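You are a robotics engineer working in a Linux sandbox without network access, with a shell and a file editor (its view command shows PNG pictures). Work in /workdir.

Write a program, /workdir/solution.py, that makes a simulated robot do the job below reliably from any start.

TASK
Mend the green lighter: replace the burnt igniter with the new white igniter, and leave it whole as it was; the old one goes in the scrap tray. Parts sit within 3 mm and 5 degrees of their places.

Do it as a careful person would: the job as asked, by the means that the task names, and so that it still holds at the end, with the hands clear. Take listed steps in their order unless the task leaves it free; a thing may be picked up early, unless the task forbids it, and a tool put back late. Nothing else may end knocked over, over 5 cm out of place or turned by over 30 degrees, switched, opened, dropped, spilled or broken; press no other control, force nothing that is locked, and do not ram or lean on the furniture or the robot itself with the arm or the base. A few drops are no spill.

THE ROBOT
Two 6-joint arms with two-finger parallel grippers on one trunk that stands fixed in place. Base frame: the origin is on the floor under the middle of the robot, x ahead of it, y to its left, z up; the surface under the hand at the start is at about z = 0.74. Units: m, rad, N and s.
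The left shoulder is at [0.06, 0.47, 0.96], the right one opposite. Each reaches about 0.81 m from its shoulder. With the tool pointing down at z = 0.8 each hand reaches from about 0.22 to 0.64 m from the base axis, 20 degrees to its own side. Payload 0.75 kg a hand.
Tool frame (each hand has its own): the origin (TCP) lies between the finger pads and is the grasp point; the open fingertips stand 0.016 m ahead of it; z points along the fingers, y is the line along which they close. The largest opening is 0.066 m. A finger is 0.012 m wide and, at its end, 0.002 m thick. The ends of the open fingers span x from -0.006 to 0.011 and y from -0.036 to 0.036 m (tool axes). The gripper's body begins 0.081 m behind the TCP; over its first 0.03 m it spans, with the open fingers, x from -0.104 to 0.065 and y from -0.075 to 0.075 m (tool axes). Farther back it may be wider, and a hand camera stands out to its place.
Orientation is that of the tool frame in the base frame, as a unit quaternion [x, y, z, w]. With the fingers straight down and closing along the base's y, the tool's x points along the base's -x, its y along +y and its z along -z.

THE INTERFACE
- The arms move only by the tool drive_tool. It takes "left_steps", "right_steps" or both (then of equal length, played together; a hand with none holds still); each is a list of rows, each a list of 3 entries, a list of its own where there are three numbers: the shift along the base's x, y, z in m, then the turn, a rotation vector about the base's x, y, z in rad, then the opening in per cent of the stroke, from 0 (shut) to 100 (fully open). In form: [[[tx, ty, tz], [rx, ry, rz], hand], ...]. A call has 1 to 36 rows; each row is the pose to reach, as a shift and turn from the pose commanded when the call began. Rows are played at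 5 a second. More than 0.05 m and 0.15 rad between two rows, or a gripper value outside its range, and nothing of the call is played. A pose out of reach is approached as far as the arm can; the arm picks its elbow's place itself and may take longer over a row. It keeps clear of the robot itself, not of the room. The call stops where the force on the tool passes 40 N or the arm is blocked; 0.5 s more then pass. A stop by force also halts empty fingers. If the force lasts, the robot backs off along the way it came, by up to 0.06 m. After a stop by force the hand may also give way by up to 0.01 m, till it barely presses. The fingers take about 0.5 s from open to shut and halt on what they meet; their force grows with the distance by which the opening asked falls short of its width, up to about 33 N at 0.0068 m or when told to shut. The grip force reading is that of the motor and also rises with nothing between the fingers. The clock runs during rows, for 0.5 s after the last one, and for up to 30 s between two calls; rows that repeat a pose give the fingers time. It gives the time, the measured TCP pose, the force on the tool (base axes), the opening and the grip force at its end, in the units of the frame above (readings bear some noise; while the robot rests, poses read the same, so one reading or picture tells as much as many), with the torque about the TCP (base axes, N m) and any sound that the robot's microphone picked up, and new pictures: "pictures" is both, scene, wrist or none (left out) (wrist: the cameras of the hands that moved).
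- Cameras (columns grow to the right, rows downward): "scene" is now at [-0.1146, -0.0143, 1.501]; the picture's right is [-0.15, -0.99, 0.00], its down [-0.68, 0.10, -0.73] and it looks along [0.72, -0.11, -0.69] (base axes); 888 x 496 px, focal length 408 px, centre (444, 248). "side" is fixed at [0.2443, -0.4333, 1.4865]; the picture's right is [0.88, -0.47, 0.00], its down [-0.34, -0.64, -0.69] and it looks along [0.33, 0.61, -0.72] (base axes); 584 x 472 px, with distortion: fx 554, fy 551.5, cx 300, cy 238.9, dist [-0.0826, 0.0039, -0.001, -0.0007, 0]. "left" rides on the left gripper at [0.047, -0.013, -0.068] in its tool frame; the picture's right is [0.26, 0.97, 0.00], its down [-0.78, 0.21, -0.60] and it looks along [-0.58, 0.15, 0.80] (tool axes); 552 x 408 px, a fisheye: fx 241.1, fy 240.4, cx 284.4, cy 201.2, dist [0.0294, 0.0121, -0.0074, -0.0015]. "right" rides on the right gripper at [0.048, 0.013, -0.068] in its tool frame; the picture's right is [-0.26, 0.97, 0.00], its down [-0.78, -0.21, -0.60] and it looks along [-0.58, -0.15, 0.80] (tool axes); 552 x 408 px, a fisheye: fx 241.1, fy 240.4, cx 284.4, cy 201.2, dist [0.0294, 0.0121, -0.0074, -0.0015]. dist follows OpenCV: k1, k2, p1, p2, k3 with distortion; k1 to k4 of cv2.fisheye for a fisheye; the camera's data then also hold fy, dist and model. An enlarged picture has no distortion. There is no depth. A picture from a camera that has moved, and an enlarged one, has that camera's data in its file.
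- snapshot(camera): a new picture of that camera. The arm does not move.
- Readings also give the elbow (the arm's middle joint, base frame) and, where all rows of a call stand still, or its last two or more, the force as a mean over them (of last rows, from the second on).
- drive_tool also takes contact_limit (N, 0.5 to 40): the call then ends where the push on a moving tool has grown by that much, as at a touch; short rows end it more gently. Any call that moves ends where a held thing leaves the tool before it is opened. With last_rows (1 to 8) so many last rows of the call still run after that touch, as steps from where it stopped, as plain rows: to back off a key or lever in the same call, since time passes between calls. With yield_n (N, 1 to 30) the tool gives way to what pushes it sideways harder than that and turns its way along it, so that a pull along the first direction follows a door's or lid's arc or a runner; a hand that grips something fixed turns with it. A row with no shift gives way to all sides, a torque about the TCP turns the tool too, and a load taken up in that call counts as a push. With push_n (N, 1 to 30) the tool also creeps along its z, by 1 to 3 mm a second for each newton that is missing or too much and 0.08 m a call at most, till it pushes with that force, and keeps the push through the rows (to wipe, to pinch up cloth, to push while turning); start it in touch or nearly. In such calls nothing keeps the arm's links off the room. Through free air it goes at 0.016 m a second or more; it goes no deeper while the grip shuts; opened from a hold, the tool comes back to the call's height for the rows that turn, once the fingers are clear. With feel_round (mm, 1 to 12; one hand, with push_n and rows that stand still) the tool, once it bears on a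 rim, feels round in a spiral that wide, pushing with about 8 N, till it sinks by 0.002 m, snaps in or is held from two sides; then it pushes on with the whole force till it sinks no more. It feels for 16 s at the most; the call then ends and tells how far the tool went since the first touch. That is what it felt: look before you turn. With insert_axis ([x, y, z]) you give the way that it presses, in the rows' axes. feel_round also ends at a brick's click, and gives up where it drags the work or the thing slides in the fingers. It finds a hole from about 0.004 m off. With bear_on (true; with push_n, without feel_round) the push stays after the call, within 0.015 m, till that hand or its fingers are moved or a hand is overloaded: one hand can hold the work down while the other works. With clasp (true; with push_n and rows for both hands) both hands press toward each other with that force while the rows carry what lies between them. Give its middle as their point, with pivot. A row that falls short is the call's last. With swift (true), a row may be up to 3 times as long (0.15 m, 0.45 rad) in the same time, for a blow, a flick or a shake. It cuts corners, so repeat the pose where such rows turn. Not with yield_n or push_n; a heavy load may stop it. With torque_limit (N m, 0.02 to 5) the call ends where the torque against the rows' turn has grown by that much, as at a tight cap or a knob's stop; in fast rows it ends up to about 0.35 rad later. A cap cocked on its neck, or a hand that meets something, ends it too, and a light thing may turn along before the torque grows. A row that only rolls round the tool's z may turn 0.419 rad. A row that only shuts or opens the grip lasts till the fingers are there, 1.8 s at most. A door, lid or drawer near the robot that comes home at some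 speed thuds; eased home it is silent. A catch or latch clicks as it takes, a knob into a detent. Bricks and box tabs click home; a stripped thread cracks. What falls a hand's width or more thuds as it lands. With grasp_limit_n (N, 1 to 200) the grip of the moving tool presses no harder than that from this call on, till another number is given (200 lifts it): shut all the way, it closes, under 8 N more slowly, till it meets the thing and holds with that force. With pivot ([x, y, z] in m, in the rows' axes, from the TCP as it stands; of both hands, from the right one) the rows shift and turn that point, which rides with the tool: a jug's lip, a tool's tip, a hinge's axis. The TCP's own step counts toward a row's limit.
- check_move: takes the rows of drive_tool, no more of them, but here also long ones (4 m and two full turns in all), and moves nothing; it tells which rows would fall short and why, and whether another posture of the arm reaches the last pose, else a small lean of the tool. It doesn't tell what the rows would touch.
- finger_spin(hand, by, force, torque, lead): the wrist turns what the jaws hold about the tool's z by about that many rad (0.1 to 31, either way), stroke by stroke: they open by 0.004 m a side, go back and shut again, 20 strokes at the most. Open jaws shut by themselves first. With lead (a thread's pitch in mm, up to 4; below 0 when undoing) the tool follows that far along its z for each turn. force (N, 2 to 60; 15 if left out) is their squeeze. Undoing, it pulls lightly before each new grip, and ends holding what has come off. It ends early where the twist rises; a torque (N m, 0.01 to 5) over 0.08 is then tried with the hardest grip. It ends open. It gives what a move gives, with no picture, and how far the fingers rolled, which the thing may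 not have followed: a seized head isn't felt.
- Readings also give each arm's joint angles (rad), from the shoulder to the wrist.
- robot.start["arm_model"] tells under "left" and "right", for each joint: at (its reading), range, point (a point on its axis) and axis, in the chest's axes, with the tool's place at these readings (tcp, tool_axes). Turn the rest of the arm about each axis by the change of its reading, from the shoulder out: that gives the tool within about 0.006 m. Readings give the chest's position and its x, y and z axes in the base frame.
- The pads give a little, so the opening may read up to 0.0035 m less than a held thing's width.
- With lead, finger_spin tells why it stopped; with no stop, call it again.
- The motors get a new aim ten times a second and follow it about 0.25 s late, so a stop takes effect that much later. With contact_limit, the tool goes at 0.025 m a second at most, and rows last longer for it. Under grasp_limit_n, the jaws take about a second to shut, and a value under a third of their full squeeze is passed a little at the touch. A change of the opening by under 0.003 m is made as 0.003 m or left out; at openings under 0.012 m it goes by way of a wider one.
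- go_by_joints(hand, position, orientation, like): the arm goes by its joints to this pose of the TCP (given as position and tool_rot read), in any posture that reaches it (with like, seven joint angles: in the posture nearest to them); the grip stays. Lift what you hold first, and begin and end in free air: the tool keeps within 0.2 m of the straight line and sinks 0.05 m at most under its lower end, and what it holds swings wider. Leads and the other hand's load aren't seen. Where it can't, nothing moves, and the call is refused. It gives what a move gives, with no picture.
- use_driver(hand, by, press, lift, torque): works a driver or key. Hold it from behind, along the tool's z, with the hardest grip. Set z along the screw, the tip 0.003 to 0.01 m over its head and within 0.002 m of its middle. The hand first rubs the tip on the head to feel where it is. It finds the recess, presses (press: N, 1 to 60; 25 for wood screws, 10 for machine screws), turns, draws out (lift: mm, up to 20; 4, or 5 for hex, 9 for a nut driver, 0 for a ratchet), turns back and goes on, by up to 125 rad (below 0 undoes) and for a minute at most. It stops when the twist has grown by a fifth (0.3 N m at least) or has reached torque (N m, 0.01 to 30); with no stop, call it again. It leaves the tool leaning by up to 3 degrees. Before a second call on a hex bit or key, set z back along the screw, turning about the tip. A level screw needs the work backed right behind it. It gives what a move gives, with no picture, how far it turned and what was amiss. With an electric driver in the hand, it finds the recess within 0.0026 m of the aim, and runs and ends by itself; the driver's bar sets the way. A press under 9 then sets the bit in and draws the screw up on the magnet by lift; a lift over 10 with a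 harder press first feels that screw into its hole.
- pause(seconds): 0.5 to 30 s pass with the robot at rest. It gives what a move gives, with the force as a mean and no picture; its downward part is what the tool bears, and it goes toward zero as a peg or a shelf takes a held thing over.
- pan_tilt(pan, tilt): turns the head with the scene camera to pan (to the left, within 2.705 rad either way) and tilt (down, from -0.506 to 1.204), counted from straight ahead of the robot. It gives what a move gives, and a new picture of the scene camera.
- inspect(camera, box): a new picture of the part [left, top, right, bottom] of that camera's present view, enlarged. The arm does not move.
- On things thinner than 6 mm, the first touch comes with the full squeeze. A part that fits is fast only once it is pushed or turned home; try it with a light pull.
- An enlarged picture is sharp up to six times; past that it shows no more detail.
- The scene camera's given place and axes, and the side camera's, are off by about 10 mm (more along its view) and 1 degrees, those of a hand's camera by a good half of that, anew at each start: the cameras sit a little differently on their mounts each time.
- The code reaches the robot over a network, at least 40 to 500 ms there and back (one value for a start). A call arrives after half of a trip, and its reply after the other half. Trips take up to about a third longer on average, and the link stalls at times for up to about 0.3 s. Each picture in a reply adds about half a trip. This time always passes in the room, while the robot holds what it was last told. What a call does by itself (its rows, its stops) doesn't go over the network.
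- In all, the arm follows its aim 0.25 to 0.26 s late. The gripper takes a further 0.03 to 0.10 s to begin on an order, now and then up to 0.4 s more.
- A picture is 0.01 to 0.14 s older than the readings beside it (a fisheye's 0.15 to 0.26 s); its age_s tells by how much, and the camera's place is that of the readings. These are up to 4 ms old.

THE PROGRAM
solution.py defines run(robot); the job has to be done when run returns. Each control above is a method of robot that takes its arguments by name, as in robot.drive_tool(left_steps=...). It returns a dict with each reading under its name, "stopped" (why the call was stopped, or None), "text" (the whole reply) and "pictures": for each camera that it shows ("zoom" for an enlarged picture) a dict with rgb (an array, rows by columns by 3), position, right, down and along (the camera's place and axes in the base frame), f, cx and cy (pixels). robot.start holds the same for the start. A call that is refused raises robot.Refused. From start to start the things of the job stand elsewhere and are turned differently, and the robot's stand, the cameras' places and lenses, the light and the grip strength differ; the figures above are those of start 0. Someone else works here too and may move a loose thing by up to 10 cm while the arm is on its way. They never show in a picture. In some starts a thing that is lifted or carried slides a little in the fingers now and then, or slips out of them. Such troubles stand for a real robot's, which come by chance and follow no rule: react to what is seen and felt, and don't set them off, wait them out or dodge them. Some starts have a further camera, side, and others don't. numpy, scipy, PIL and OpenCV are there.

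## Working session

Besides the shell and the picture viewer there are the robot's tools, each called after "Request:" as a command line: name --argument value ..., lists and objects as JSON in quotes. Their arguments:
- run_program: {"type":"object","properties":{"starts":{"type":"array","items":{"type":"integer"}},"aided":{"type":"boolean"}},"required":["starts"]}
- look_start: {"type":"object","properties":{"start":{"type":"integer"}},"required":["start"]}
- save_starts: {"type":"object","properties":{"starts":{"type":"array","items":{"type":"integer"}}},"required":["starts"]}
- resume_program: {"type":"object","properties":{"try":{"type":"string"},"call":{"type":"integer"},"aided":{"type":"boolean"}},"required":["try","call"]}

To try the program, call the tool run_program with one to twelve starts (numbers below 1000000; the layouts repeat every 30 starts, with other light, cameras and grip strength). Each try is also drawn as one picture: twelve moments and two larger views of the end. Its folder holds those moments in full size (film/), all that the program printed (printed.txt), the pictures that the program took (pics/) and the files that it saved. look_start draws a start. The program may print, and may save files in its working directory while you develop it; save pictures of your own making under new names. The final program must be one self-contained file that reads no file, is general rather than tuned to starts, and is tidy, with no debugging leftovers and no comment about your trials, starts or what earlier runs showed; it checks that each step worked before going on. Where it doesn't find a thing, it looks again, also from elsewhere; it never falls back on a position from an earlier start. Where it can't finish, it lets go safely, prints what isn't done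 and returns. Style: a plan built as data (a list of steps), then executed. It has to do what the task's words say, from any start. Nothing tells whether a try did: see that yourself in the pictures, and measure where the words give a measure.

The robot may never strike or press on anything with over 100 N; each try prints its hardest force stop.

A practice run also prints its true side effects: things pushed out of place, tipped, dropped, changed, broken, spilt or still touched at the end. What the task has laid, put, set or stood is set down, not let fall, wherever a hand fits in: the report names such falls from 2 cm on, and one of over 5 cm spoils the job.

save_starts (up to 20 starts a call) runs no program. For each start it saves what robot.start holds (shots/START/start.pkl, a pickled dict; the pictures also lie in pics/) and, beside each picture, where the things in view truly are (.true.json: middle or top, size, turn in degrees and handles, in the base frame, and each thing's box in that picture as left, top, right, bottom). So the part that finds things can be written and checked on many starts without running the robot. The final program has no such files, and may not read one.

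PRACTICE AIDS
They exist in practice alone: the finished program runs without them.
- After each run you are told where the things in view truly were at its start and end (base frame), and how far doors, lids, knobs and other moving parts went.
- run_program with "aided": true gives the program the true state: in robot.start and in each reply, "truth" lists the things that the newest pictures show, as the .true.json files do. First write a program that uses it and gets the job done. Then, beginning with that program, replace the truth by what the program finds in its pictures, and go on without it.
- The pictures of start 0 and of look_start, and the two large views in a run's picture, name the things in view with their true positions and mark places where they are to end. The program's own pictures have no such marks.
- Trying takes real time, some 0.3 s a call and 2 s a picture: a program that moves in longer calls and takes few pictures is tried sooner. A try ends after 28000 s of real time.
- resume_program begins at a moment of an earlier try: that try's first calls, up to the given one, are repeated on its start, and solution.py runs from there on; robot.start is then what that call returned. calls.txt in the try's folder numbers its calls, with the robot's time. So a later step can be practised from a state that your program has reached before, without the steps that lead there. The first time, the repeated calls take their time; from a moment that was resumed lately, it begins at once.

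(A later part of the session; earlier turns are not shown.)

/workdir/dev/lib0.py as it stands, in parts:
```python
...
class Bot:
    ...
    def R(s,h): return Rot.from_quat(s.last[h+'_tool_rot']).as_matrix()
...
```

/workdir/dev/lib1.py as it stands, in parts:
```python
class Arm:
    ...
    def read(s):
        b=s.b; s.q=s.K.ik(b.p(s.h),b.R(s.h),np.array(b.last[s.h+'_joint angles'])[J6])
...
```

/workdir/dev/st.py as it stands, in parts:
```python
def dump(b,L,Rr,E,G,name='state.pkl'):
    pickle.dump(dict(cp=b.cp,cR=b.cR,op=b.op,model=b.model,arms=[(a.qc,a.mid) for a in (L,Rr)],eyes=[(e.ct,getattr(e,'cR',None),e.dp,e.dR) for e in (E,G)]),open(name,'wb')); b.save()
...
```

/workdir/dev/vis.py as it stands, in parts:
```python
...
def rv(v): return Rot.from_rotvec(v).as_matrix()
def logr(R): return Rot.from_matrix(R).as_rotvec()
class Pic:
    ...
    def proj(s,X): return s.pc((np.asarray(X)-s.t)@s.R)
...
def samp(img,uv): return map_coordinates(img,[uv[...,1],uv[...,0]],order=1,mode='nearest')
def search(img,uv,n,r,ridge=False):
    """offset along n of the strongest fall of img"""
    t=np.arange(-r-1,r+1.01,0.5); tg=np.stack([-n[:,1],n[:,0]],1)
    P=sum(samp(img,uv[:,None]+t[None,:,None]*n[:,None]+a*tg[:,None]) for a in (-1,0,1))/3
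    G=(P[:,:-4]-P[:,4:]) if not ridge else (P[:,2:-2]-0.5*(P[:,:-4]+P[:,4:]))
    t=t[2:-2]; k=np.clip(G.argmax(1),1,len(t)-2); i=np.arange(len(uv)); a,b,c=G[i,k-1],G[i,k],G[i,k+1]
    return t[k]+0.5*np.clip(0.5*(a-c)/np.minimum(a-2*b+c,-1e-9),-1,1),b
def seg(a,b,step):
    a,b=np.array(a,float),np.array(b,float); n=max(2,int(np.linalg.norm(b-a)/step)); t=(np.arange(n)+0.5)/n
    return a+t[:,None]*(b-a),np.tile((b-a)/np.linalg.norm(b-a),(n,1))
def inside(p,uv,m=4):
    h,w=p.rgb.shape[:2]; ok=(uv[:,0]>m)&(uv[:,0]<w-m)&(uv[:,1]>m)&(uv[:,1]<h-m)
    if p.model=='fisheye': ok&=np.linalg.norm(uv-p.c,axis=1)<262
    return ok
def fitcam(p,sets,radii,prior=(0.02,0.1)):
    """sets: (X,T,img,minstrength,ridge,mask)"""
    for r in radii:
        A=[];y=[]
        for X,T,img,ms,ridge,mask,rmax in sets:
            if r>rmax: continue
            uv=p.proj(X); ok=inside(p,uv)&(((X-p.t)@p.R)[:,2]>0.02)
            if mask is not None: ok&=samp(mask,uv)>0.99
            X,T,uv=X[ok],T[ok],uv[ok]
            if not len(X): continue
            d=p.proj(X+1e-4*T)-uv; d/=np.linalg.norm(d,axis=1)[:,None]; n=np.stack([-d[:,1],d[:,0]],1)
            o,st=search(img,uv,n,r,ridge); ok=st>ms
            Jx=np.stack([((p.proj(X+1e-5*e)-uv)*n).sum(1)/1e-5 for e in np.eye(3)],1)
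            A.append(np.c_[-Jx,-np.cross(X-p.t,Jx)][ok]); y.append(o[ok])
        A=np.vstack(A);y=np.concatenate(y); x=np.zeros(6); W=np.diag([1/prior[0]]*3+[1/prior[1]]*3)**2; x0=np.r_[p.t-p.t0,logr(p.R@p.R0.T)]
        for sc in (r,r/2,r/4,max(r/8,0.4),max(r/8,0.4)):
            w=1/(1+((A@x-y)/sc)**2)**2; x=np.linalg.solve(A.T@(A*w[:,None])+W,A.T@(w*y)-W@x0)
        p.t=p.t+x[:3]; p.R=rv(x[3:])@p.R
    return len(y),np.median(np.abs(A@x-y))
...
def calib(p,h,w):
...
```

View /tmp/m.png

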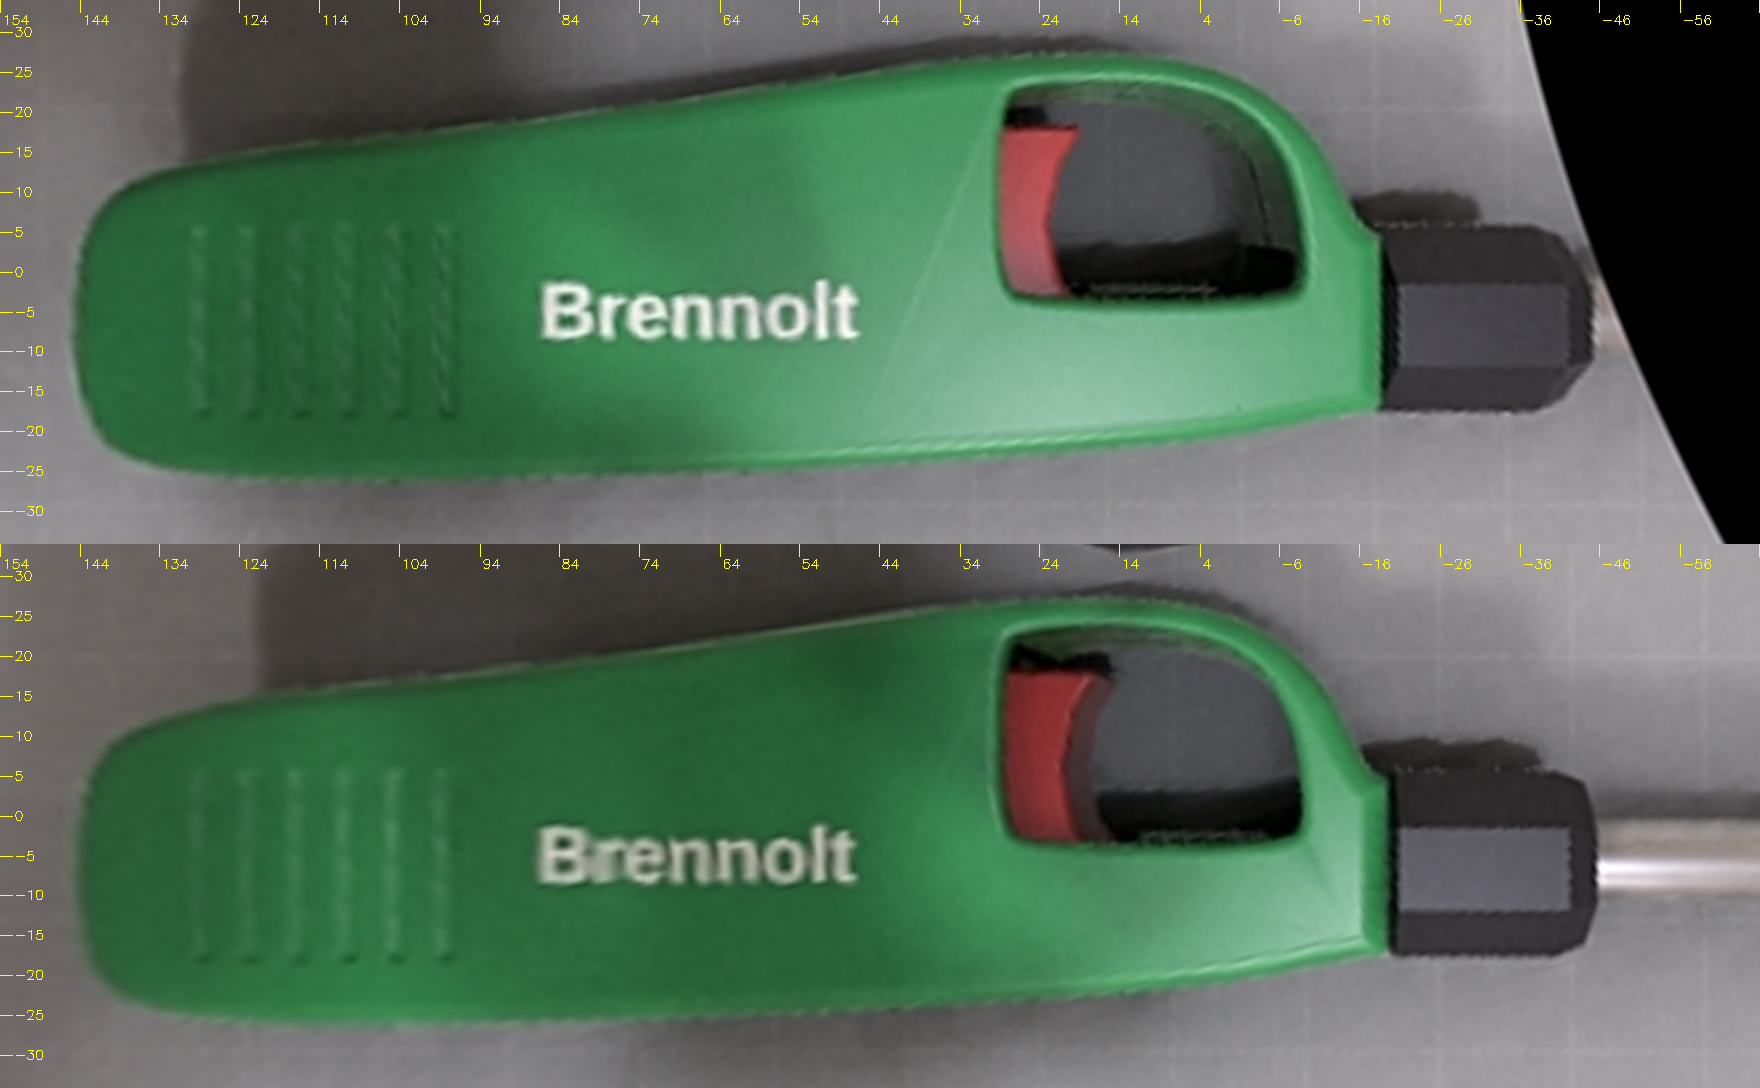

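```bash
cd /workdir; cat > dev/shape.py <<'EOF'
import sys; sys.path.insert(0,'dev')
from vis import *
import pickle,glob
def finger_mask(p,ct,cR,w):
    q=Pic(p.d); q.t=ct; q.R=cR; m=np.ones(p.rgb.shape[:2],np.uint8)
    for s in (-1,1):
        prev=None
        for L in np.arange(-0.001,0.085,0.008):
            Lp=max(L,0); ex=max(0,L-0.035)*0.6
            c=np.array([[x,s*y,0.016-L] for x in (-0.006-0.328*Lp,0.006+0.2*Lp) for y in (w/2+0.09*Lp-0.0007,w/2+0.0025+0.451*Lp+ex)])
            u=q.proj(c)
            if prev is not None: cv2.fillConvexPoly(m,cv2.convexHull(np.vstack([u,prev]).astype(np.int32)),0)
            prev=u
    return cv2.erode(m,np.ones((5,5))).astype(np.float32)
OUT=np.array([(4.5,-18.5),(7,-15.5),(12,-13.5),(18,-10),(23,-4),(26,4),(27,14),(27,24),(26.3,34),(25,44),(22.3,64),(19.7,84),(17.3,104),(15.2,124),(13.7,134),(11,141),(6,145.5),(-2,147),(-8,147),(-15,146),(-21,143),(-24.5,137),(-26,128),(-27,104),(-26.8,84),(-26,64),(-25,44),(-24,24),(-22.5,4),(-21,-6),(-18.3,-18.5)],float)
WIN=np.array([(20,28.6),(22.3,26),(23.5,20),(23.5,10),(21.5,2),(17,-4.5),(10,-8),(2,-9.2),(-2,-8),(-3.8,-3),(-4.2,10),(-3.6,22),(-2.5,27),(1,29),(10,29.2)],float)
from scipy.interpolate import CubicSpline
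def spl(P,step,closed=False,s=None):
    if closed: P=np.vstack([P,P[:1]])
    d=np.r_[0,np.cumsum(np.linalg.norm(np.diff(P,axis=0),axis=1))]; t=np.arange(step/2,d[-1],step)
    B=CubicSpline(d,np.eye(len(P)) if not closed else np.vstack([np.eye(len(P)-1),np.eye(len(P)-1)[:1]]),bc_type='periodic' if closed else 'natural')
    P=P[:-1] if closed else P
    T=B(t,1)@P; T/=np.linalg.norm(T,axis=1)[:,None]; Tk=B(d[:len(P)],1)@P; Tk/=np.linalg.norm(Tk,axis=1)[:,None]
    return B(t)@P,T,B(t),np.c_[Tk[:,1],-Tk[:,0]]
S=np.array([0,4,7,9,10.5,11.7,12.5,13.0]); INS=np.array([0,.2,.5,.9,1.4,2.1,3,4.])
if __name__=='__main__':
    P=pickle.load(open('dev/poses.pkl','rb'))
    fs=[f for f in P if not any(k in f for k in ('012_start0/pics/033','012_start0/pics/005','012_start0/pics/023','012_start0/pics/035','012_start0/pics/030','012_start0/pics/028','012_start0/pics/025'))]
    c=[(0.425,-0.2),(0.685,-0.2),(0.685,0.44),(0.425,0.44)]
    SB=[seg(c[i]+(0.751,),c[(i+1)%4]+(0.751,),0.003) for i in range(4)]; XB=np.vstack([s[0] for s in SB]);TB=np.vstack([s[1] for s in SB])
    V=[]
    p0=Pic('runs/012_start0/pics/005_left.png'); ct,cR,_,_=calib(p0,'left',0.0659); FM=finger_mask(p0,ct,cR,0.0659)
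    for f in fs:
        p=Pic(f); p.t,p.R=P[f]
        if '012_start0/pics/013' in f: p.t=p.t0+[-.0028,-.0056,.0102]; p.R=rv(np.radians([-.1,-.5,-.2]))@p.R0
        if '005_start0/pics/059' in f or '005_start0/pics/053' in f: print(f,p.t0,p.R0[:,2]); p.t=p.t0+[-.006,-.001,.009]; p.R=rv(np.radians([-.1,-.2,-.2]))@p.R0
        g=cv2.GaussianBlur(p.rgb,(0,0),0.7); V.append((p,g[...,1]-g[...,0]*0.6-g[...,2]*0.4,(g[...,2]-g[...,0])/(g.sum(2)+30),f))
    O=np.array([0.572,0.146,0.764]); no=len(OUT); nk=len(S); nv=len(V); out=OUT.copy(); ins=INS.copy()
    for it,r in enumerate((8,6,4,3,3,2,2,2,2)):
        C,T,B,Nk=spl(out,2.0); N=np.c_[T[:,1],-T[:,0]]
        ss=np.r_[-S[:0:-1],S]; ii=np.r_[np.arange(nk-1,0,-1),np.arange(nk)]
        X=O+1e-3*np.concatenate([C[:,None]-N[:,None]*ins[ii][None,:,None],np.broadcast_to(ss[None,:,None],(len(C),len(ss),1))],2); T3=np.c_[T,0*T[:,0]]; N3=np.c_[N,0*T[:,0]]
        A=[];y=[];tag=[]
        for v,(p,gr,wd,f) in enumerate(V):
            d=X-p.t; d/=np.linalg.norm(d,axis=2,keepdims=True); m=np.cross(d[:,nk-1],T3); k=(d*m[:,None]).sum(2).argmax(1)
            if (m*N3).sum(1).mean()<0: k=(d*m[:,None]).sum(2).argmin(1)
            for Xs,Ts,img,ms,shape in ((X[np.arange(len(X)),k],T3,gr,6,True),(XB,TB,wd,0.02,False)):
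                uv=p.proj(Xs); ok=inside(p,uv)&(samp(FM,uv)>0.99)&(((Xs-p.t)@p.R)[:,2]>0.02)
                dd=p.proj(Xs+1e-4*Ts)-uv; dd/=np.linalg.norm(dd,axis=1)[:,None]; n=np.stack([-dd[:,1],dd[:,0]],1)
                o,st=search(img,uv,n,r); ok&=st>ms
                Jx=np.stack([((p.proj(Xs+1e-5*e)-uv)*n).sum(1)/1e-5 for e in np.eye(3)],1)
                a=np.zeros((len(Xs),no+nk+6*nv)); a[:,no+nk+6*v:no+nk+6*v+6]=np.c_[-Jx,-np.cross(Xs-p.t,Jx)]
                if shape:
                    a[:,:no]=B*(Jx[:,:2]@Nk.T)*1e-3; a[np.arange(len(Xs)),no+ii[k]]=-(Jx*N3).sum(1)*1e-3
                A.append(a[ok]); y.append(o[ok]); tag+=[2*v+shape]*ok.sum()
        A=np.vstack(A); y=np.concatenate(y); tag=np.array(tag); x=np.zeros(A.shape[1])
        W=np.diag(np.r_[np.full(no,0.1),100,np.full(nk-1,0.3),np.tile([100,100,100,30,30,30],nv)]**2.)
        for sc in (r,r/2,r/4,0.5,0.5):
            w=1/(1+((A@x-y)/sc)**2)**2; x=np.linalg.solve(A.T@(A*w[:,None])+W,A.T@(w*y))
        out+=Nk*x[:no,None]; ins+=x[no:no+nk]
        for v,(p,*_) in enumerate(V): e=x[no+nk+6*v:][:6]; p.t=p.t+e[:3]; p.R=rv(e[3:])@p.R
        print(it,len(y),np.median(np.abs(A@x-y)),ins)
    e=np.abs(A@x-y)
    for v,(p,_,_,f) in enumerate(V): print(f[5:8],f[-12:-9],np.round((p.t-p.t0)*1e3,1),np.round(np.degrees(logr(p.R@p.R0.T)),2),(tag==2*v).sum(),np.median(e[tag==2*v]).round(2),(tag==2*v+1).sum(),np.median(e[tag==2*v+1]).round(2))
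    print([tuple(a) for a in out.round(1).tolist()])
    pickle.dump({f:(p.t,p.R) for p,_,_,f in V},open('dev/poses2.pkl','wb'))
    cv2.imwrite('/tmp/m.png',(p0.rgb*(0.5+0.5*FM[...,None])+60*(1-FM[...,None]))[:,:,::-1])
EOF
python3 dev/shape.py
```

```text
runs/005_start0/pics/053_left.png [0.503  0.1872 0.8875] [ 0.5768  0.1528 -0.8025]
runs/005_start0/pics/059_left.png [0.4858 0.1606 0.8714] [ 0.7712 -0.1127 -0.6265]
0 5763 0.08352433605164047 [ 0.     -0.5078 -0.3483 -0.1009  0.2665  0.8644  1.9971  4.    ]
1 5767 0.07836393614085141 [ 0.     -0.1339 -0.4256 -0.2619  0.0044  0.6093  1.5451  4.    ]
2 5750 0.07868415212118782 [ 0.     -0.1339 -0.4634 -0.4371 -0.1531  0.375   1.2011  4.    ]
3 5749 0.07975838838130225 [ 0.     -0.1339 -0.566  -0.6527 -0.3727  0.1483  1.1284  4.    ]
4 5747 0.07823459686905286 [ 0.     -0.1339 -0.566  -0.8394 -0.5603 -0.0348  0.7645  4.    ]
5 5734 0.0788861600503532 [ 0.     -0.1339 -0.566  -1.0618 -0.7765 -0.2582  0.7078  4.    ]
6 5737 0.07862753994380323 [ 0.     -0.1339 -0.566  -1.2503 -0.9799 -0.4511  0.349   4.    ]
7 5721 0.07867859105078209 [ 0.     -0.1339 -0.566  -1.4892 -1.2024 -0.6822  0.2921  4.    ]
8 5722 0.0791417532055578 [ 0.     -0.1339 -0.566  -1.6698 -1.4061 -0.8732 -0.0792  4.    ]
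005 024 [-2.8 -6.1 10.3] [-0.11 -0.5  -0.16] 270 0.07 181 0.13
005 030 [-2.8 -5.6 10. ] [-0.1  -0.48 -0.17] 222 0.06 181 0.08
005 036 [-3.1 -4.8 10.2] [-0.09 -0.43 -0.11] 198 0.07 181 0.08
005 042 [-2.8 -4.3 10.4] [-0.08 -0.39 -0.08] 174 0.07 139 0.11
005 047 [-2.8 -7.4  8.9] [-0.07 -0.41 -0.25] 160 0.06 123 0.11
005 053 [-5.7  2.5  9.1] [-0.19  0.31 -0.49] 107 0.1 139 0.08
005 059 [-6.3  4.4  6.7] [ 0.05  0.21 -0.56] 122 0.1 166 0.07
005 065 [-4.6 -7.   8.7] [-0.06 -0.42 -0.37] 131 0.12 75 0.06
012 006 [-2.8 -6.  10.4] [-0.1  -0.44 -0.15] 256 0.06 181 0.09
012 008 [-3.1 -5.2 10.3] [-0.1  -0.48 -0.15] 189 0.06 181 0.07
012 011 [-2.8 -5.8 10.1] [-0.09 -0.52 -0.16] 189 0.07 181 0.08
012 013 [-2.9 -5.1 10.3] [-0.09 -0.54 -0.12] 135 0.05 180 0.09
012 015 [-2.8 -5.9  9.7] [-0.05 -0.39 -0.16] 160 0.07 119 0.11
012 018 [-3. -1. 11.] [ 0.01 -0.38 -0.03] 170 0.06 93 0.16
012 021 [-3.4 -5.4  9.1] [-0.01 -0.51 -0.16] 204 0.1 136 0.31
013 007 [-2.5 -4.7 10.9] [-0.11 -0.42 -0.09] 223 0.07 181 0.07
013 013 [-3.  -4.7 10.3] [-0.08 -0.47 -0.13] 194 0.07 181 0.06
[(3.6, -17.4), (6.6, -14.9), (11.4, -12.4), (17.0, -8.8), (21.7, -3.2), (24.7, 4.3), (25.9, 14.0), (25.8, 23.9), (25.0, 33.9), (23.8, 43.8), (20.9, 63.8), (18.1, 83.8), (15.7, 103.8), (13.4, 123.7), (11.6, 133.5), (9.0, 139.6), (4.8, 143.0), (-2.2, 144.5), (-8.0, 144.8), (-14.6, 144.1), (-20.2, 142.0), (-23.4, 136.6), (-24.8, 127.9), (-25.3, 104.0), (-24.9, 84.1), (-24.2, 64.1), (-23.3, 44.1), (-22.0, 24.1), (-20.3, 4.3), (-18.8, -5.6), (-16.4, -18.1)][ WARN:0@1.728] global loadsave.cpp:1063 imwrite_ Unsupported depth image for selected encoder is fallbacked to CV_8U.
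```

```bash
cd /workdir; python3 - <<'EOF'
import re
s=open('dev/shape.py').read()
s=s.replace("x=np.linalg.solve(A.T@(A*w[:,None])+W,A.T@(w*y))","x=np.linalg.solve(A.T@(A*w[:,None])+W,A.T@(w*y)-W@x0)")
s=s.replace("        for sc in (r,r/2","        W[no+1:no+nk,no+1:no+nk]=np.diag([100,100,30,3,3,3,3])**2; x0=np.zeros(len(x)); x0[no:no+nk]=ins-INS\n        for sc in (r,r/2")
s=s.replace("INS=np.array([0,.2,.5,.9,1.4,2.1,3,4.])","INS=np.array([0,.03,.08,.15,.4,1.0,1.8,3.])")
open('dev/shape.py','w').write(s)
EOF
python3 dev/shape.py 2>&1 | grep -v '^0[01]' 
```

```text
[ WARN:0@1.711] global loadsave.cpp:1063 imwrite_ Unsupported depth image for selected encoder is fallbacked to CV_8U.
runs/005_start0/pics/053_left.png [0.503  0.1872 0.8875] [ 0.5768  0.1528 -0.8025]
runs/005_start0/pics/059_left.png [0.4858 0.1606 0.8714] [ 0.7712 -0.1127 -0.6265]
0 5769 0.08239876997154383 [0.0004 0.0302 0.0802 0.1416 0.4042 0.9669 1.8459 3.    ]
1 5768 0.07709668270349922 [0.0003 0.0302 0.0802 0.1408 0.4129 0.9941 1.9223 3.    ]
2 5766 0.07956084535820243 [0.0003 0.0302 0.0802 0.1418 0.4202 0.9519 1.8528 3.    ]
3 5764 0.07994439430469304 [0.0003 0.0302 0.0802 0.1417 0.4289 0.949  1.8959 3.    ]
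4 5763 0.07981003602047582 [0.0003 0.0302 0.0802 0.143  0.4115 0.9501 1.7823 3.    ]
5 5763 0.07946629813836298 [0.0003 0.0302 0.0802 0.142  0.4277 0.949  1.895  3.    ]
6 5763 0.07964157499555709 [0.0003 0.0302 0.0802 0.1432 0.4141 0.9534 1.7857 3.    ]
7 5763 0.0790679385732652 [0.0003 0.0302 0.0802 0.142  0.4289 0.9491 1.8961 3.    ]
8 5763 0.07968325193656328 [0.0003 0.0302 0.0802 0.1432 0.4109 0.9519 1.7832 3.    ]
[(4.8, -18.7), (7.7, -16.4), (12.2, -14.1), (18.2, -10.2), (23.3, -4.2), (26.5, 3.9), (27.7, 14.0), (27.6, 24.0), (26.8, 34.1), (25.6, 44.1), (22.7, 64.1), (19.9, 84.0), (17.5, 104.0), (15.2, 124.0), (13.3, 133.9), (10.5, 140.7), (5.6, 144.7), (-2.0, 146.4), (-8.0, 146.6), (-15.0, 145.9), (-21.4, 143.4), (-25.1, 137.2), (-26.7, 128.1), (-27.1, 104.0), (-26.7, 84.0), (-26.0, 64.0), (-25.1, 44.0), (-23.8, 24.0), (-22.1, 4.0), (-20.6, -5.9), (-18.1, -18.5)]
```

```bash
mkdir -p /workdir/src; cd /workdir/src; cat > a_geo.py <<'EOF'
import cv2
import numpy as np
from scipy.interpolate import CubicSpline
from scipy.ndimage import map_coordinates
from scipy.spatial.transform import Rotation

MM = 0.001
UP = np.array([0.0, 0.0, 1.0])
HANDS = ("left", "right")


# ---------------------------------------------------------------- geometry

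def rot(vector):
    return Rotation.from_rotvec(vector).as_matrix()


def rotvec(matrix):
    return Rotation.from_matrix(matrix).as_rotvec()


def unit(v):
    return v / (np.linalg.norm(v, axis=-1, keepdims=True) + 1e-12)


def wrap(angle):
    return (angle + np.pi) % (2 * np.pi) - np.pi


class Pose:
    """A rigid frame: origin p and axes R."""

    def __init__(self, p=(0, 0, 0), R=None):
        self.p = np.array(p, float)
        self.R = np.eye(3) if R is None else np.array(R, float)

    @staticmethod
    def flat(x, y, z, yaw):
        return Pose((x, y, z), rot(UP * yaw))

    def __matmul__(self, other):
        return Pose(self.p + self.R @ other.p, self.R @ other.R)

    def __call__(self, points):
        return np.asarray(points, float) @ self.R.T + self.p

    def inv(self):
        return Pose(-self.R.T @ self.p, self.R.T)

    def shifted(self, shift):
        return Pose(self.p + shift, self.R)

    def nudged(self, twist):
        return Pose(self.p + twist[:3], rot(twist[3:]) @ self.R)

    def twist_to(self, other):
        return np.r_[other.p - self.p, rotvec(other.R @ self.R.T)]

    @property
    def yaw(self):
        return np.arctan2(-self.R[0, 1], self.R[1, 1])


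class Chain:
    """Kinematics of one arm, from the robot's own arm model."""
    JOINTS = [0, 1, 3, 4, 5, 6]

    def __init__(self, model, chest):
        self.rest = np.array(model["at"])[self.JOINTS]
        self.range = np.array(model["range"])[self.JOINTS]
        self.points = np.array(model["point"])[self.JOINTS] + chest
        self.axes = unit(np.array(model["axis"])[self.JOINTS])
        axes = Rotation.from_matrix(np.array(model["tool_axes"]).T).as_matrix()
        self.tool = Pose(np.array(model["tcp"]) + chest, axes)

    def forward(self, q):
        """The TCP's pose and its Jacobian."""
        link, axes, points = Pose(), [], []
        for point, axis, R in zip(self.points, self.axes, rot(self.axes * (q - self.rest)[:, None])):
            axes.append(link.R @ axis)
            points.append(link(point))
            link = link @ Pose(point - R @ point, R)
        tcp = link @ self.tool
        return tcp, np.vstack([np.cross(axes, tcp.p - points).T, np.transpose(axes)])

    def inverse(self, tcp, q):
        for _ in range(50):
            here, J = self.forward(q)
            miss = here.twist_to(tcp)
            if np.abs(miss).max() < 1e-6:
                break
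            step = np.linalg.solve(J.T @ J + 1e-6 * np.eye(6), J.T @ miss)
            q = q + step / max(1.0, np.abs(step).max() / 0.3)
        return q

EOF
cat > b_pic.py <<'EOF'

# ---------------------------------------------------------------- pictures

def sample(image, uv):
    return map_coordinates(image, [uv[..., 1], uv[..., 0]], order=1, mode="nearest")


class Picture:
    """One picture with its camera; `pose` may be replaced by a better one."""

    def __init__(self, data):
        self.rgb = np.asarray(data["rgb"], np.float32)
        axes = np.stack([data["right"], data["down"], data["along"]], 1)
        self.pose = Pose(data["position"], Rotation.from_matrix(axes).as_matrix())
        self.focal = np.array([data["f"], data.get("fy", data["f"])])
        self.centre = np.array([data["cx"], data["cy"]]) - 0.5
        self.fisheye = data["dist"] if data.get("model") == "fisheye" else None
        self.clear = np.zeros(self.rgb.shape[:2], np.uint8)
        self.clear[3:-3, 3:-3] = 1
        if self.fisheye is not None:
            v, u = np.indices(self.clear.shape)
            self.clear[np.hypot(u - self.centre[0], v - self.centre[1]) > 1.09 * self.focal[0]] = 0
        r, g, b = cv2.GaussianBlur(self.rgb, (0, 0), 0.7).transpose(2, 0, 1)
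        light = r + g + b
        self.channels = {
            "green": (g - 0.6 * r - 0.4 * b) / 6,
            "red": (r - g) / 10,
            "warm": (r - b) / 10,
            "cool": (b - r) / (light + 30) / 0.02,
            "light": light / 25,
            "dark": -light / 25,
        }

    def _stretch(self, angle):
        return 1 + sum(k * angle ** (2 * i + 2) for i, k in enumerate(self.fisheye))

    def project(self, points):
        X = (np.asarray(points) - self.pose.p) @ self.pose.R
        if self.fisheye is None:
            return X[..., :2] / np.maximum(X[..., 2:], 1e-3) * self.focal + self.centre
        radius = np.hypot(X[..., 0], X[..., 1]) + 1e-12
        angle = np.minimum(np.arctan2(radius, X[..., 2]), 1.5)
        return X[..., :2] * (angle * self._stretch(angle) / radius)[..., None] * self.focal + self.centre

    def rays(self, uv):
        u = (np.asarray(uv, float) - self.centre) / self.focal
        if self.fisheye is None:
            return unit(np.concatenate([u, np.ones_like(u[..., :1])], -1)) @ self.pose.R.T
        radius = np.linalg.norm(u, axis=-1, keepdims=True) + 1e-12
        angle = radius
        for _ in range(8):
            angle = radius / self._stretch(angle)
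        return np.concatenate([u * np.sin(angle) / radius, np.cos(angle)], -1) @ self.pose.R.T

    def on_plane(self, uv, z):
        rays = self.rays(uv)
        return self.pose.p + rays * ((z - self.pose.p[2]) / np.minimum(rays[..., 2:], -1e-3))

    def hide(self, points):
        """Marks what lies within the outline of these points as hidden."""
        hull = cv2.convexHull(np.round(self.project(points)).astype(np.int32))
        cv2.fillConvexPoly(self.clear, hull, 0)
        cv2.polylines(self.clear, [hull], True, 0, 4)

    def measure(self, edges, pose, reach):
        """Seeks the edges of a thing at `pose` within `reach` pixels.

        Gives, for each edge point in view: its place, the pixels per metre by
        which it would move across the edge, the pixels by which the picture's
        edge is off, and whether there is such an edge.
        """
        rings, along = pose(edges.rings), edges.along @ pose.R.T
        sight = unit(rings - self.pose.p)
        outward = np.cross(sight.mean(1), along)
        points = rings[np.arange(len(rings)), np.einsum("nkc,nc->nk", sight, outward).argmax(1)]
        uv = self.project(points)
        seen = sample(self.clear, uv) > 0
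        points, along, uv = points[seen], along[seen], uv[seen]
        tangent = unit(self.project(points + 1e-4 * along) - uv)
        normal = tangent[:, ::-1] * [-1, 1]
        slope = np.stack([((self.project(points + 1e-5 * e) - uv) * normal).sum(1) / 1e-5 for e in np.eye(3)], 1)
        steps = np.arange(-reach - 1.5, reach + 1.51, 0.5)
        line = uv[:, None] + steps[:, None] * normal[:, None]
        profile = sum(sample(self.channels[edges.channel], line + k * tangent[:, None]) for k in (-1, 0, 1)) / 3
        fall = (profile[:, :-4] - profile[:, 4:]) * sample(self.clear, line[:, 2:-2])
        n, best = np.arange(len(uv)), fall[:, 1:-1].argmax(1) + 1
        before, peak, after = fall[n, best - 1], fall[n, best], fall[n, best + 1]
        fine = np.clip(0.5 * (before - after) / np.minimum(before - 2 * peak + after, -1e-9), -1, 1)
        return points, slope, steps[best + 2] + 0.5 * fine, (peak > 1) & (peak >= np.maximum(before, after))


class Edges:
    """Edge points of a thing, in its own frame.

    Each point is a ring of candidates, of which the outermost one makes the
    outline from a given view. Seen from the camera, the picture's `channel`
    is higher to the left of the direction `along`.
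    """

    def __init__(self, channel, rings, along):
        self.channel, self.rings, self.along = channel, rings, along

    @staticmethod
    def of_wall(channel, line, along, profile):
        """A wall over a line in the plane, with a profile of (inset, height); in mm."""
        inward = along[:, ::-1] * [-1, 1]
        inset, height = np.transpose(profile)
        xy = line[:, None] + inward[:, None] * inset[:, None]
        rings = np.concatenate([xy, np.broadcast_to(height[:, None], xy[..., :1].shape)], -1)
        return Edges(channel, rings * MM, np.c_[along, np.zeros(len(along))])

    @staticmethod
    def curved(channel, knots, profile, step=2.0):
        knots = np.array(knots, float)
        length = np.r_[0, np.cumsum(np.linalg.norm(np.diff(knots, axis=0), axis=1))]
        curve, at = CubicSpline(length, knots, bc_type="natural"), np.arange(step / 2, length[-1], step)
        return Edges.of_wall(channel, curve(at), unit(curve(at, 1)), profile)

    @staticmethod
    def straight(channel, corners, profile, step=2.0):
        line, along = [], []
        for a, b in zip(np.array(corners[:-1], float), np.array(corners[1:], float)):
            n = max(2, int(np.linalg.norm(b - a) / step))
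            line += [a + (b - a) * (i + 1) / (n + 1) for i in range(n)]
            along += [unit(b - a)] * n
        return Edges.of_wall(channel, np.array(line), np.array(along), profile)

EOF
cat > c_shapes.py <<'EOF'

# ---------------------------------------------------------------- the things' shapes
# In mm, each in its own frame: z from the surface that it lies on, y along it.
# The lighter's y points to its tail, its x to the trigger's side.

TABLE_Z, BOARD_Z = 0.740, 0.751
SEAM, HEIGHT = 13.0, 26.0
BARREL_X, BARREL_RADIUS, BARREL_TIP = -6.8, 5.0, -147.0
OUTLINE = [(4.8, -18.7), (7.7, -16.4), (12.2, -14.1), (18.2, -10.2), (23.3, -4.2), (26.5, 3.9), (27.7, 14.0),
           (27.6, 24.0), (26.8, 34.1), (25.6, 44.1), (22.7, 64.1), (19.9, 84.0), (17.5, 104.0), (15.2, 124.0),
           (13.3, 133.9), (10.5, 140.7), (5.6, 144.7), (-2.0, 146.4), (-8.0, 146.6), (-15.0, 145.9),
           (-21.4, 143.4), (-25.1, 137.2), (-26.7, 128.1), (-27.1, 104.0), (-26.7, 84.0), (-26.0, 64.0),
           (-25.1, 44.0), (-23.8, 24.0), (-22.1, 4.0), (-20.6, -5.9), (-18.1, -18.5)]
WINDOW_BACK = [(-2.0, 27.6), (1.0, 29.0), (10.0, 29.2), (20.0, 28.6)]
WINDOW_FRONT = [(22.3, 26.0), (23.5, 20.0), (23.5, 10.0), (21.5, 2.0), (17.0, -4.5), (10.0, -8.0), (2.0, -9.2)]
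WALL = [(0.0, 0.0), (0.08, 7.0), (0.14, 9.0), (0.42, 10.5), (0.95, 11.7), (1.85, 12.5), (3.0, 13.0)]
UPPER_WALL = [(inset, SEAM + z) for inset, z in WALL]
LOWER_WALL = [(inset, SEAM - z) for inset, z in WALL]
NOSE = Edges.straight("green", [(-17.0, -18.6), (3.5, -18.6)], UPPER_WALL)
ROD = [(BARREL_RADIUS * (1 - np.cos(a)), SEAM + BARREL_RADIUS * np.sin(a)) for a in np.linspace(-1.5, 1.5, 21)]
BARREL = [Edges.straight("cool", [(BARREL_X + s * BARREL_RADIUS, y) for y in (-140, -48)[::s]], ROD, 3.0)
          for s in (1, -1)]
CLOSED = [Edges.curved("green", OUTLINE, UPPER_WALL + LOWER_WALL), NOSE]
BOARD = [Edges.straight("cool", [(-130, -320), (130, -320), (130, 320), (-130, 320), (-130, -320)], [(0, 0)], 5.0)]

# The fingers, in the frame of their tips: half the width, the thickness, and how these grow up the finger.
TIP = Pose((2.5 * MM, 0, 16 * MM))
STROKE = 0.066
MOUNT = {"left": Pose((0.0475, -0.0126, -0.0836), rot([-0.5434, -0.4182, 1.2640])),
         "right": Pose((0.0476, 0.0126, -0.0835), rot([-0.4478, -0.5826, 1.7592]))}


def finger_section(width, side, up):
    """The four corners of one finger's cross-section, `up` metres from its tip."""
    inner, outer = width / 2 + 0.09 * up, width / 2 + 0.00156 + 0.451 * up
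    front, back = 0.005 + 0.2 * up, -0.005 - 0.328 * up
    return np.array([[front, side * outer, -up], [front, side * inner, -up],
                     [back, side * inner, -up], [back, side * outer, -up]])


def finger_edges(width):
    points, along = [], []
    for side in (-1, 1):
        end, root = finger_section(width, side, 0.0), finger_section(width, side, 0.03)
        for a, b in ((root[0], end[0]), (end[1], end[2]), (end[2], root[2])):
            n = int(np.linalg.norm(b - a) / 0.0012)
            points += [a + (b - a) * (i + 0.5) / n for i in range(1, n - 1)]
            along += [side * unit(b - a)] * (n - 2)
    return Edges("dark", np.array(points)[:, None], np.array(along))

EOF
cat > d_est.py <<'EOF'

# ---------------------------------------------------------------- where things are

def robust_fit(A, y, weight, information, pull, scale):
    """Least squares with a prior, giving little weight to residuals beyond `scale`."""
    x = np.zeros(A.shape[1])
    for s in (scale, scale / 2, scale / 4, scale / 8):
        w = weight / (1 + ((A @ x - y) / max(s, 0.5)) ** 2) ** 2
        total = A.T @ (A * w[:, None]) + information
        x = np.linalg.solve(total, A.T @ (w * y) + pull)
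    return x, total


def find_mount(picture, hand, width):
    """The hand camera's pose in the fingertips' frame, from the fingers' outline; None if they aren't found."""
    edges, nominal = finger_edges(width), MOUNT[hand]
    points, picture.pose = edges.rings[::3, 0], nominal
    normal = unit(picture.project(points + 1e-4 * edges.along[::3]) - picture.project(points))[:, ::-1] * [-1, 1]
    light = np.log(cv2.GaussianBlur(picture.rgb.sum(2), (0, 0), 1.2) + 60)
    span = np.arange(-14, 15) * MM
    shifts = np.stack(np.meshgrid(span, span, span[::2]), -1).reshape(-1, 3) @ nominal.R.T
    uv = picture.project(points - shifts[:, None])
    score = np.clip(sample(light, uv + 2 * normal) - sample(light, uv - 2 * normal), -0.4, 0.4).mean(1)
    picture.pose = nominal.shifted(shifts[score.argmax()])
    information = np.diag(1 / np.array([0.02] * 3 + [0.05] * 3) ** 2)
    for reach in (4, 3, 2, 2):
        X, slope, off, found = picture.measure(edges, Pose(), reach)
        A = -np.c_[slope, np.cross(X - picture.pose.p, slope)]
        x, _ = robust_fit(A, off, found, information, information @ picture.pose.twist_to(nominal), reach)
        picture.pose = picture.pose.nudged(x)
    return picture.pose if np.mean(found & (np.abs(off) < 0.6)) > 0.6 else None


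class Part:
    """A thing whose pose is tracked: in the room, or in the hand that holds it."""

    def __init__(self, index):
        self.slot = slice(index, index + 6)
        self.frame, self.holder = None, None

    @property
    def pose(self):
        return self.holder.tip @ self.frame if self.holder else self.frame


class Tracker:
    """One Kalman filter over the errors of the arms' readings and the parts' poses."""
    PARTS = ("board", "lighter", "cover", "old", "new")
    ARM_ERROR = np.array([0.012, 0.012, 0.015, 0.04, 0.04, 0.04, 0.002, 0.002, 0.002])
    ARM_DRIFT = np.array([0.001, 0.002, 0.002, 0.004, 0.004, 0.004, 0.001, 0.001, 0.001])

    def __init__(self, arms):
        self.arms = arms
        self.slots = {arm: slice(9 * i, 9 * i + 9) for i, arm in enumerate(arms)}
        self.parts = {name: Part(18 + 6 * i) for i, name in enumerate(self.PARTS)}
        self.cov = np.diag(np.r_[self.ARM_ERROR, self.ARM_ERROR, np.full(6 * len(self.PARTS), 0.01)] ** 2)
        self.seen_from = {arm: arm.q.copy() for arm in arms}

    def _reset(self, part, spread):
        self.cov[part.slot], self.cov[:, part.slot] = 0, 0
        self.cov[part.slot, part.slot] = np.diag(np.square(spread))

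    def lay(self, part, pose, z, shift, turn):
        """The part lies flat at height z, within about `shift` and `turn` of the pose."""
        part.frame, part.holder = Pose.flat(*pose.p[:2], z, pose.yaw), None
        self._reset(part, [shift, shift, 2e-4, 1e-3, 2e-3, turn])

    def hold(self, part, arm, shift, turn):
        """The part moves with the hand from now on."""
        part.frame, part.holder = arm.tip.inv() @ part.pose, arm
        self._reset(part, [shift] * 3 + [turn] * 3)

    def _rows(self, points, slope, camera, part):
        """How each measured edge offset depends on the filter's state."""
        A = np.zeros((len(points), len(self.cov)))
        A[:, part.slot] = np.c_[slope, np.cross(points - part.pose.p, slope)]
        for arm, sign in ((camera, -1), (part.holder, 1)):
            if arm:
                tcp, J = arm.chain.forward(arm.q + arm.error[:6])
                A[:, self.slots[arm]] += sign * np.c_[np.c_[slope, np.cross(points - tcp.p, slope)] @ J, slope]
        return A

    def _apply(self, x):
        for part in self.parts.values():
            if part.frame is not None:
                twist = x[part.slot].reshape(2, 3)
                part.frame = part.frame.nudged((twist @ part.holder.tip.R if part.holder else twist).ravel())
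        for arm in self.arms:
            arm.error = arm.error + x[self.slots[arm]]

    def fit(self, camera, picture, shapes, reach):
        """Fits the shapes, {part: edges}, to a picture of this arm's camera.

        Gives for each part the share of its edges in view that were found in place, and their number.
        """
        for arm in self.arms:
            moved = min(np.abs(arm.q - self.seen_from[arm]).max(), 1.0)
            self.cov[self.slots[arm], self.slots[arm]] += np.diag(self.ARM_DRIFT ** 2) * (0.02 + moved)
            self.seen_from[arm] = arm.q.copy()
        information, change = np.linalg.inv(self.cov), np.zeros(len(self.cov))
        for r in [r for r in (24, 16, 11, 8, 6, 4, 3) if r <= reach] + [2, 2]:
            picture.pose = camera.tip @ camera.mount
            rows, offs, founds, owners = [], [], [], []
            for part, shape in shapes.items():
                for edges in shape:
                    points, slope, off, found = picture.measure(edges, part.pose, r)
                    rows.append(self._rows(points, slope, camera, part))
                    offs.append(off)
                    founds.append(found)
                    owners += [part] * len(off)
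            A, off, found = np.vstack(rows), np.concatenate(offs), np.concatenate(founds)
            x, total = robust_fit(A, off, found * 1.0, information, -information @ change, r)
            self._apply(x)
            change += x
        self.cov = np.linalg.inv(total)
        picture.pose = camera.tip @ camera.mount
        good = found & (np.abs(A @ x - off) < 1.0)
        mine = {part: np.array([owner is part for owner in owners], bool) for part in shapes}
        return {part: (good[m].sum() / max(1, m.sum()), int(good[m].sum())) for part, m in mine.items()}

EOF
cat > e_arm.py <<'EOF'

# ---------------------------------------------------------------- the arms

class Arm:
    """One arm, steered joint by joint, since each joint lags its command by its own friction."""
    FRICTION = np.array([0.004, 0.044, 0.006, 0.002, 0.002, 0.003])

    def __init__(self, link, hand):
        self.link, self.hand = link, hand
        start = link.reply
        self.chain = Chain(start["arm_model"][hand], np.array(start["chest position"]))
        self.error = np.zeros(9)
        self.mount = MOUNT[hand]
        self.read()
        self.command = self.q.copy()
        self.opening = min(100.0, 100 * self.width / STROKE)
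        self.lead = np.outer([-0.5, 0.5], self.FRICTION)
        self.heading = np.zeros(6)

    def read(self):
        reply, hand = self.link.reply, self.hand
        tcp = Pose(reply[hand + "_position"], Rotation.from_quat(reply[hand + "_tool_rot"]).as_matrix())
        self.q = self.chain.inverse(tcp, np.array(reply[hand + "_joint angles"])[Chain.JOINTS])
        self.width = reply[hand + "_grip_width"]
        self.force = np.array(reply[hand + "_contact_force"])

    @property
    def tip(self):
        """The best estimate of where the fingertips truly are."""
        return (self.chain.forward(self.q + self.error[:6])[0] @ TIP).shifted(self.error[6:])

    def joints_for(self, tip, near):
        tcp = tip.shifted(-self.error[6:]) @ TIP.inv()
        return self.chain.inverse(tcp, near + self.error[:6]) - self.error[:6]

    def play(self, commands, opening=None, rest=1, **options):
        """Runs through joint commands in one call."""
        self.opening = self.opening if opening is None else float(np.clip(opening, 0, 100))
        origin, before, rows = self.chain.forward(self.command)[0], self.command, []
        for q in commands:
            gap = self.chain.forward(before)[0].twist_to(self.chain.forward(q)[0])
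            n = int(np.ceil(max(1e-3, np.linalg.norm(gap[:3]) / 0.04, np.linalg.norm(gap[3:]) / 0.12)))
            for i in range(1, n + 1):
                twist = origin.twist_to(self.chain.forward(before + (q - before) * i / n)[0]).round(4)
                rows.append([twist[:3].tolist(), twist[3:].tolist(), self.opening])
            before = q
        reply = self.link.call("drive_tool", **{self.hand + "_steps": rows + rows[-1:] * rest}, **options)
        self.command = self.chain.inverse(origin.nudged(twist), before)
        return reply

    def move(self, goal, opening=None, step=0.02, free=True, **options):
        """Takes the fingertips to a pose in a straight line; `free` says that nothing is touched on the way."""
        start, q0 = self.tip, self.q
        twist = start.twist_to(goal)
        n = int(np.clip(np.ceil(max(np.linalg.norm(twist[:3]) / step, np.linalg.norm(twist[3:]) / 0.11)), 1, 24))
        q, lead, heading, commands = q0, self.command - q0, np.zeros(6), []
        for i in range(1, n + 1):
            change = self.joints_for(start.nudged(twist * i / n), q) - q
            turns = np.abs(change) > 0.0004
            heading = np.where(turns, np.sign(change), heading)
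            lead = np.where(turns, np.where(change > 0, self.lead[1], self.lead[0]), lead)
            q = q + change * turns
            commands.append(q + lead)
        reply = self.play(commands, opening, **options)
        if free and not reply["stopped"]:
            self._learn(q - self.q, heading, np.abs(q - q0).max())
        self.heading = np.where(heading != 0, heading, self.heading)
        return reply

    def _learn(self, short, heading, distance):
        """Corrects the leads by how far each joint fell short.

        After a short step back, it was the friction that was misjudged; otherwise the load.
        """
        short = 0.8 * np.clip(short, -0.05, 0.05) * (heading != 0)
        reversed_ = (heading != self.heading) & (distance < 0.06)
        self.lead[0] += short * np.where(reversed_ & (heading > 0), 0.3, 1.0)
        self.lead[1] += short * np.where(reversed_ & (heading < 0), 0.3, 1.0)
        middle = self.lead.mean(0)
        band = np.clip(self.lead[1] - self.lead[0], 0.3 * self.FRICTION, 2.0 * self.FRICTION)
        self.lead = middle + np.outer([-0.5, 0.5], band)

    def reach(self, goal, opening=None, within=0.7 * MM, tries=4):
        """Moves, then corrects till the fingertips are there; gives the distance left."""
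        for _ in range(tries):
            self.move(goal, opening)
            miss = self.tip.twist_to(goal)
            if np.linalg.norm(miss[:3]) < within and np.linalg.norm(miss[3:]) < 12 * within:
                break
        return np.linalg.norm(miss[:3])

    def jaws(self, width, rest=4, **options):
        return self.play([self.command], 100 * width / STROKE, rest, **options)

    def hide_fingers(self, picture):
        tip = self.tip
        for side in (-1, 1):
            cuts = [finger_section(self.width, side, up) + [0, side * max(0, up - 0.035) * 0.6, 0] * np.c_[[1, 0, 0, 1]]
                    for up in np.arange(0, 0.085, 0.012)]
            for a, b in zip(cuts, cuts[1:]):
                picture.hide(tip(np.vstack([a, b])))


class Link:
    """The robot, with its last reply and the sounds heard."""

    def __init__(self, robot):
        self.robot, self.reply, self.heard = robot, robot.start, []
        self.arms = []
        self.arms = [Arm(self, hand) for hand in HANDS]

    def call(self, control, **arguments):
        reply = getattr(self.robot, control)(**arguments)
        if "left_position" in reply:
            self.reply = reply
            for arm in self.arms:
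                arm.read()
        self.heard += [line for line in reply["text"].splitlines() if line.startswith("heard")]
        return reply

EOF
cd ..; python3 - <<'EOF'
import pickle
d=pickle.load(open('shots/3/start.pkl','rb')); print(list(d.keys())); print(d['text'][-600:])
l=pickle.load(open('runs/013_start0/log.pkl','rb')); print(list(l[0]['r'].keys())); print(l[3]['r']['text'] if 'r' in l[3] else '')
EOF
grep -rn "heard" runs/*/printed.txt | head -3
```

```text
['stopped', 'text', 'time_s', 'left_position', 'left_tool_rot', 'left_contact_force', 'left_moment', 'left_grip_width', 'left_finger_force', 'left_joint angles', 'left_elbow', 'right_position', 'right_tool_rot', 'right_contact_force', 'right_moment', 'right_grip_width', 'right_finger_force', 'right_joint angles', 'right_elbow', 'chest position', 'chest axes', 'head pan, tilt', 'pictures', 'arm_model']

left_grip_width: 0.0659
left_finger_force: 0.0
left_joint angles: [0.286, 0.063, 0.0, 1.389, -0.002, 1.702, 0.284]
left_elbow: [0.1352, 0.448, 1.256]
right_position: [0.3537, -0.0068, 0.9608]
right_tool_rot: [-0.002, 1.0, -0.007, -0.003]
right_contact_force: [0.1, -0.7, 0.0]
right_moment: [-0.03, 0.04, 0.01]
right_grip_width: 0.0659
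right_finger_force: 0.1
right_joint angles: [1.007, 0.777, 0.0, 0.7, -0.002, 1.681, 1.004]
right_elbow: [0.1949, -0.256, 1.132]
chest position: [0.0, -0.0, 0.96]
chest axes: [[1.0, 0.0004, 0.0], [-0.0004, 1.0, 0.0], [0.0, 0.0, 1.0]]
head pan, tilt: [-0.188, 0.766]
['stopped', 'text', 'time_s', 'left_position', 'left_tool_rot', 'left_contact_force', 'left_moment', 'left_grip_width', 'left_finger_force', 'left_joint angles', 'left_elbow', 'right_position', 'right_tool_rot', 'right_contact_force', 'right_moment', 'right_grip_width', 'right_finger_force', 'right_joint angles', 'right_elbow', "right joints allow a turn about the tool's z of", 'chest position', 'chest axes', 'head pan, tilt', 'truth']

runs/010_start0/printed.txt:28:25 left tip [572.7 101.8 761. ] F [-11.   13.8   8.8] M [-0.16, -0.16, 0.07] w 0.0235 33.4 e [ 24.  33. -27.  33.  14. -16.] ['heard: pop']
runs/010_start0/printed.txt:29: right tip [567.4  20.2 766.3] F [-1.6 -3.3 -6.6] M [-0.12, -0.05, 0.33] w 0.0103 33.2 e [ -9. -18. -39.  41.  -0. -33.] ['heard: pop']
```

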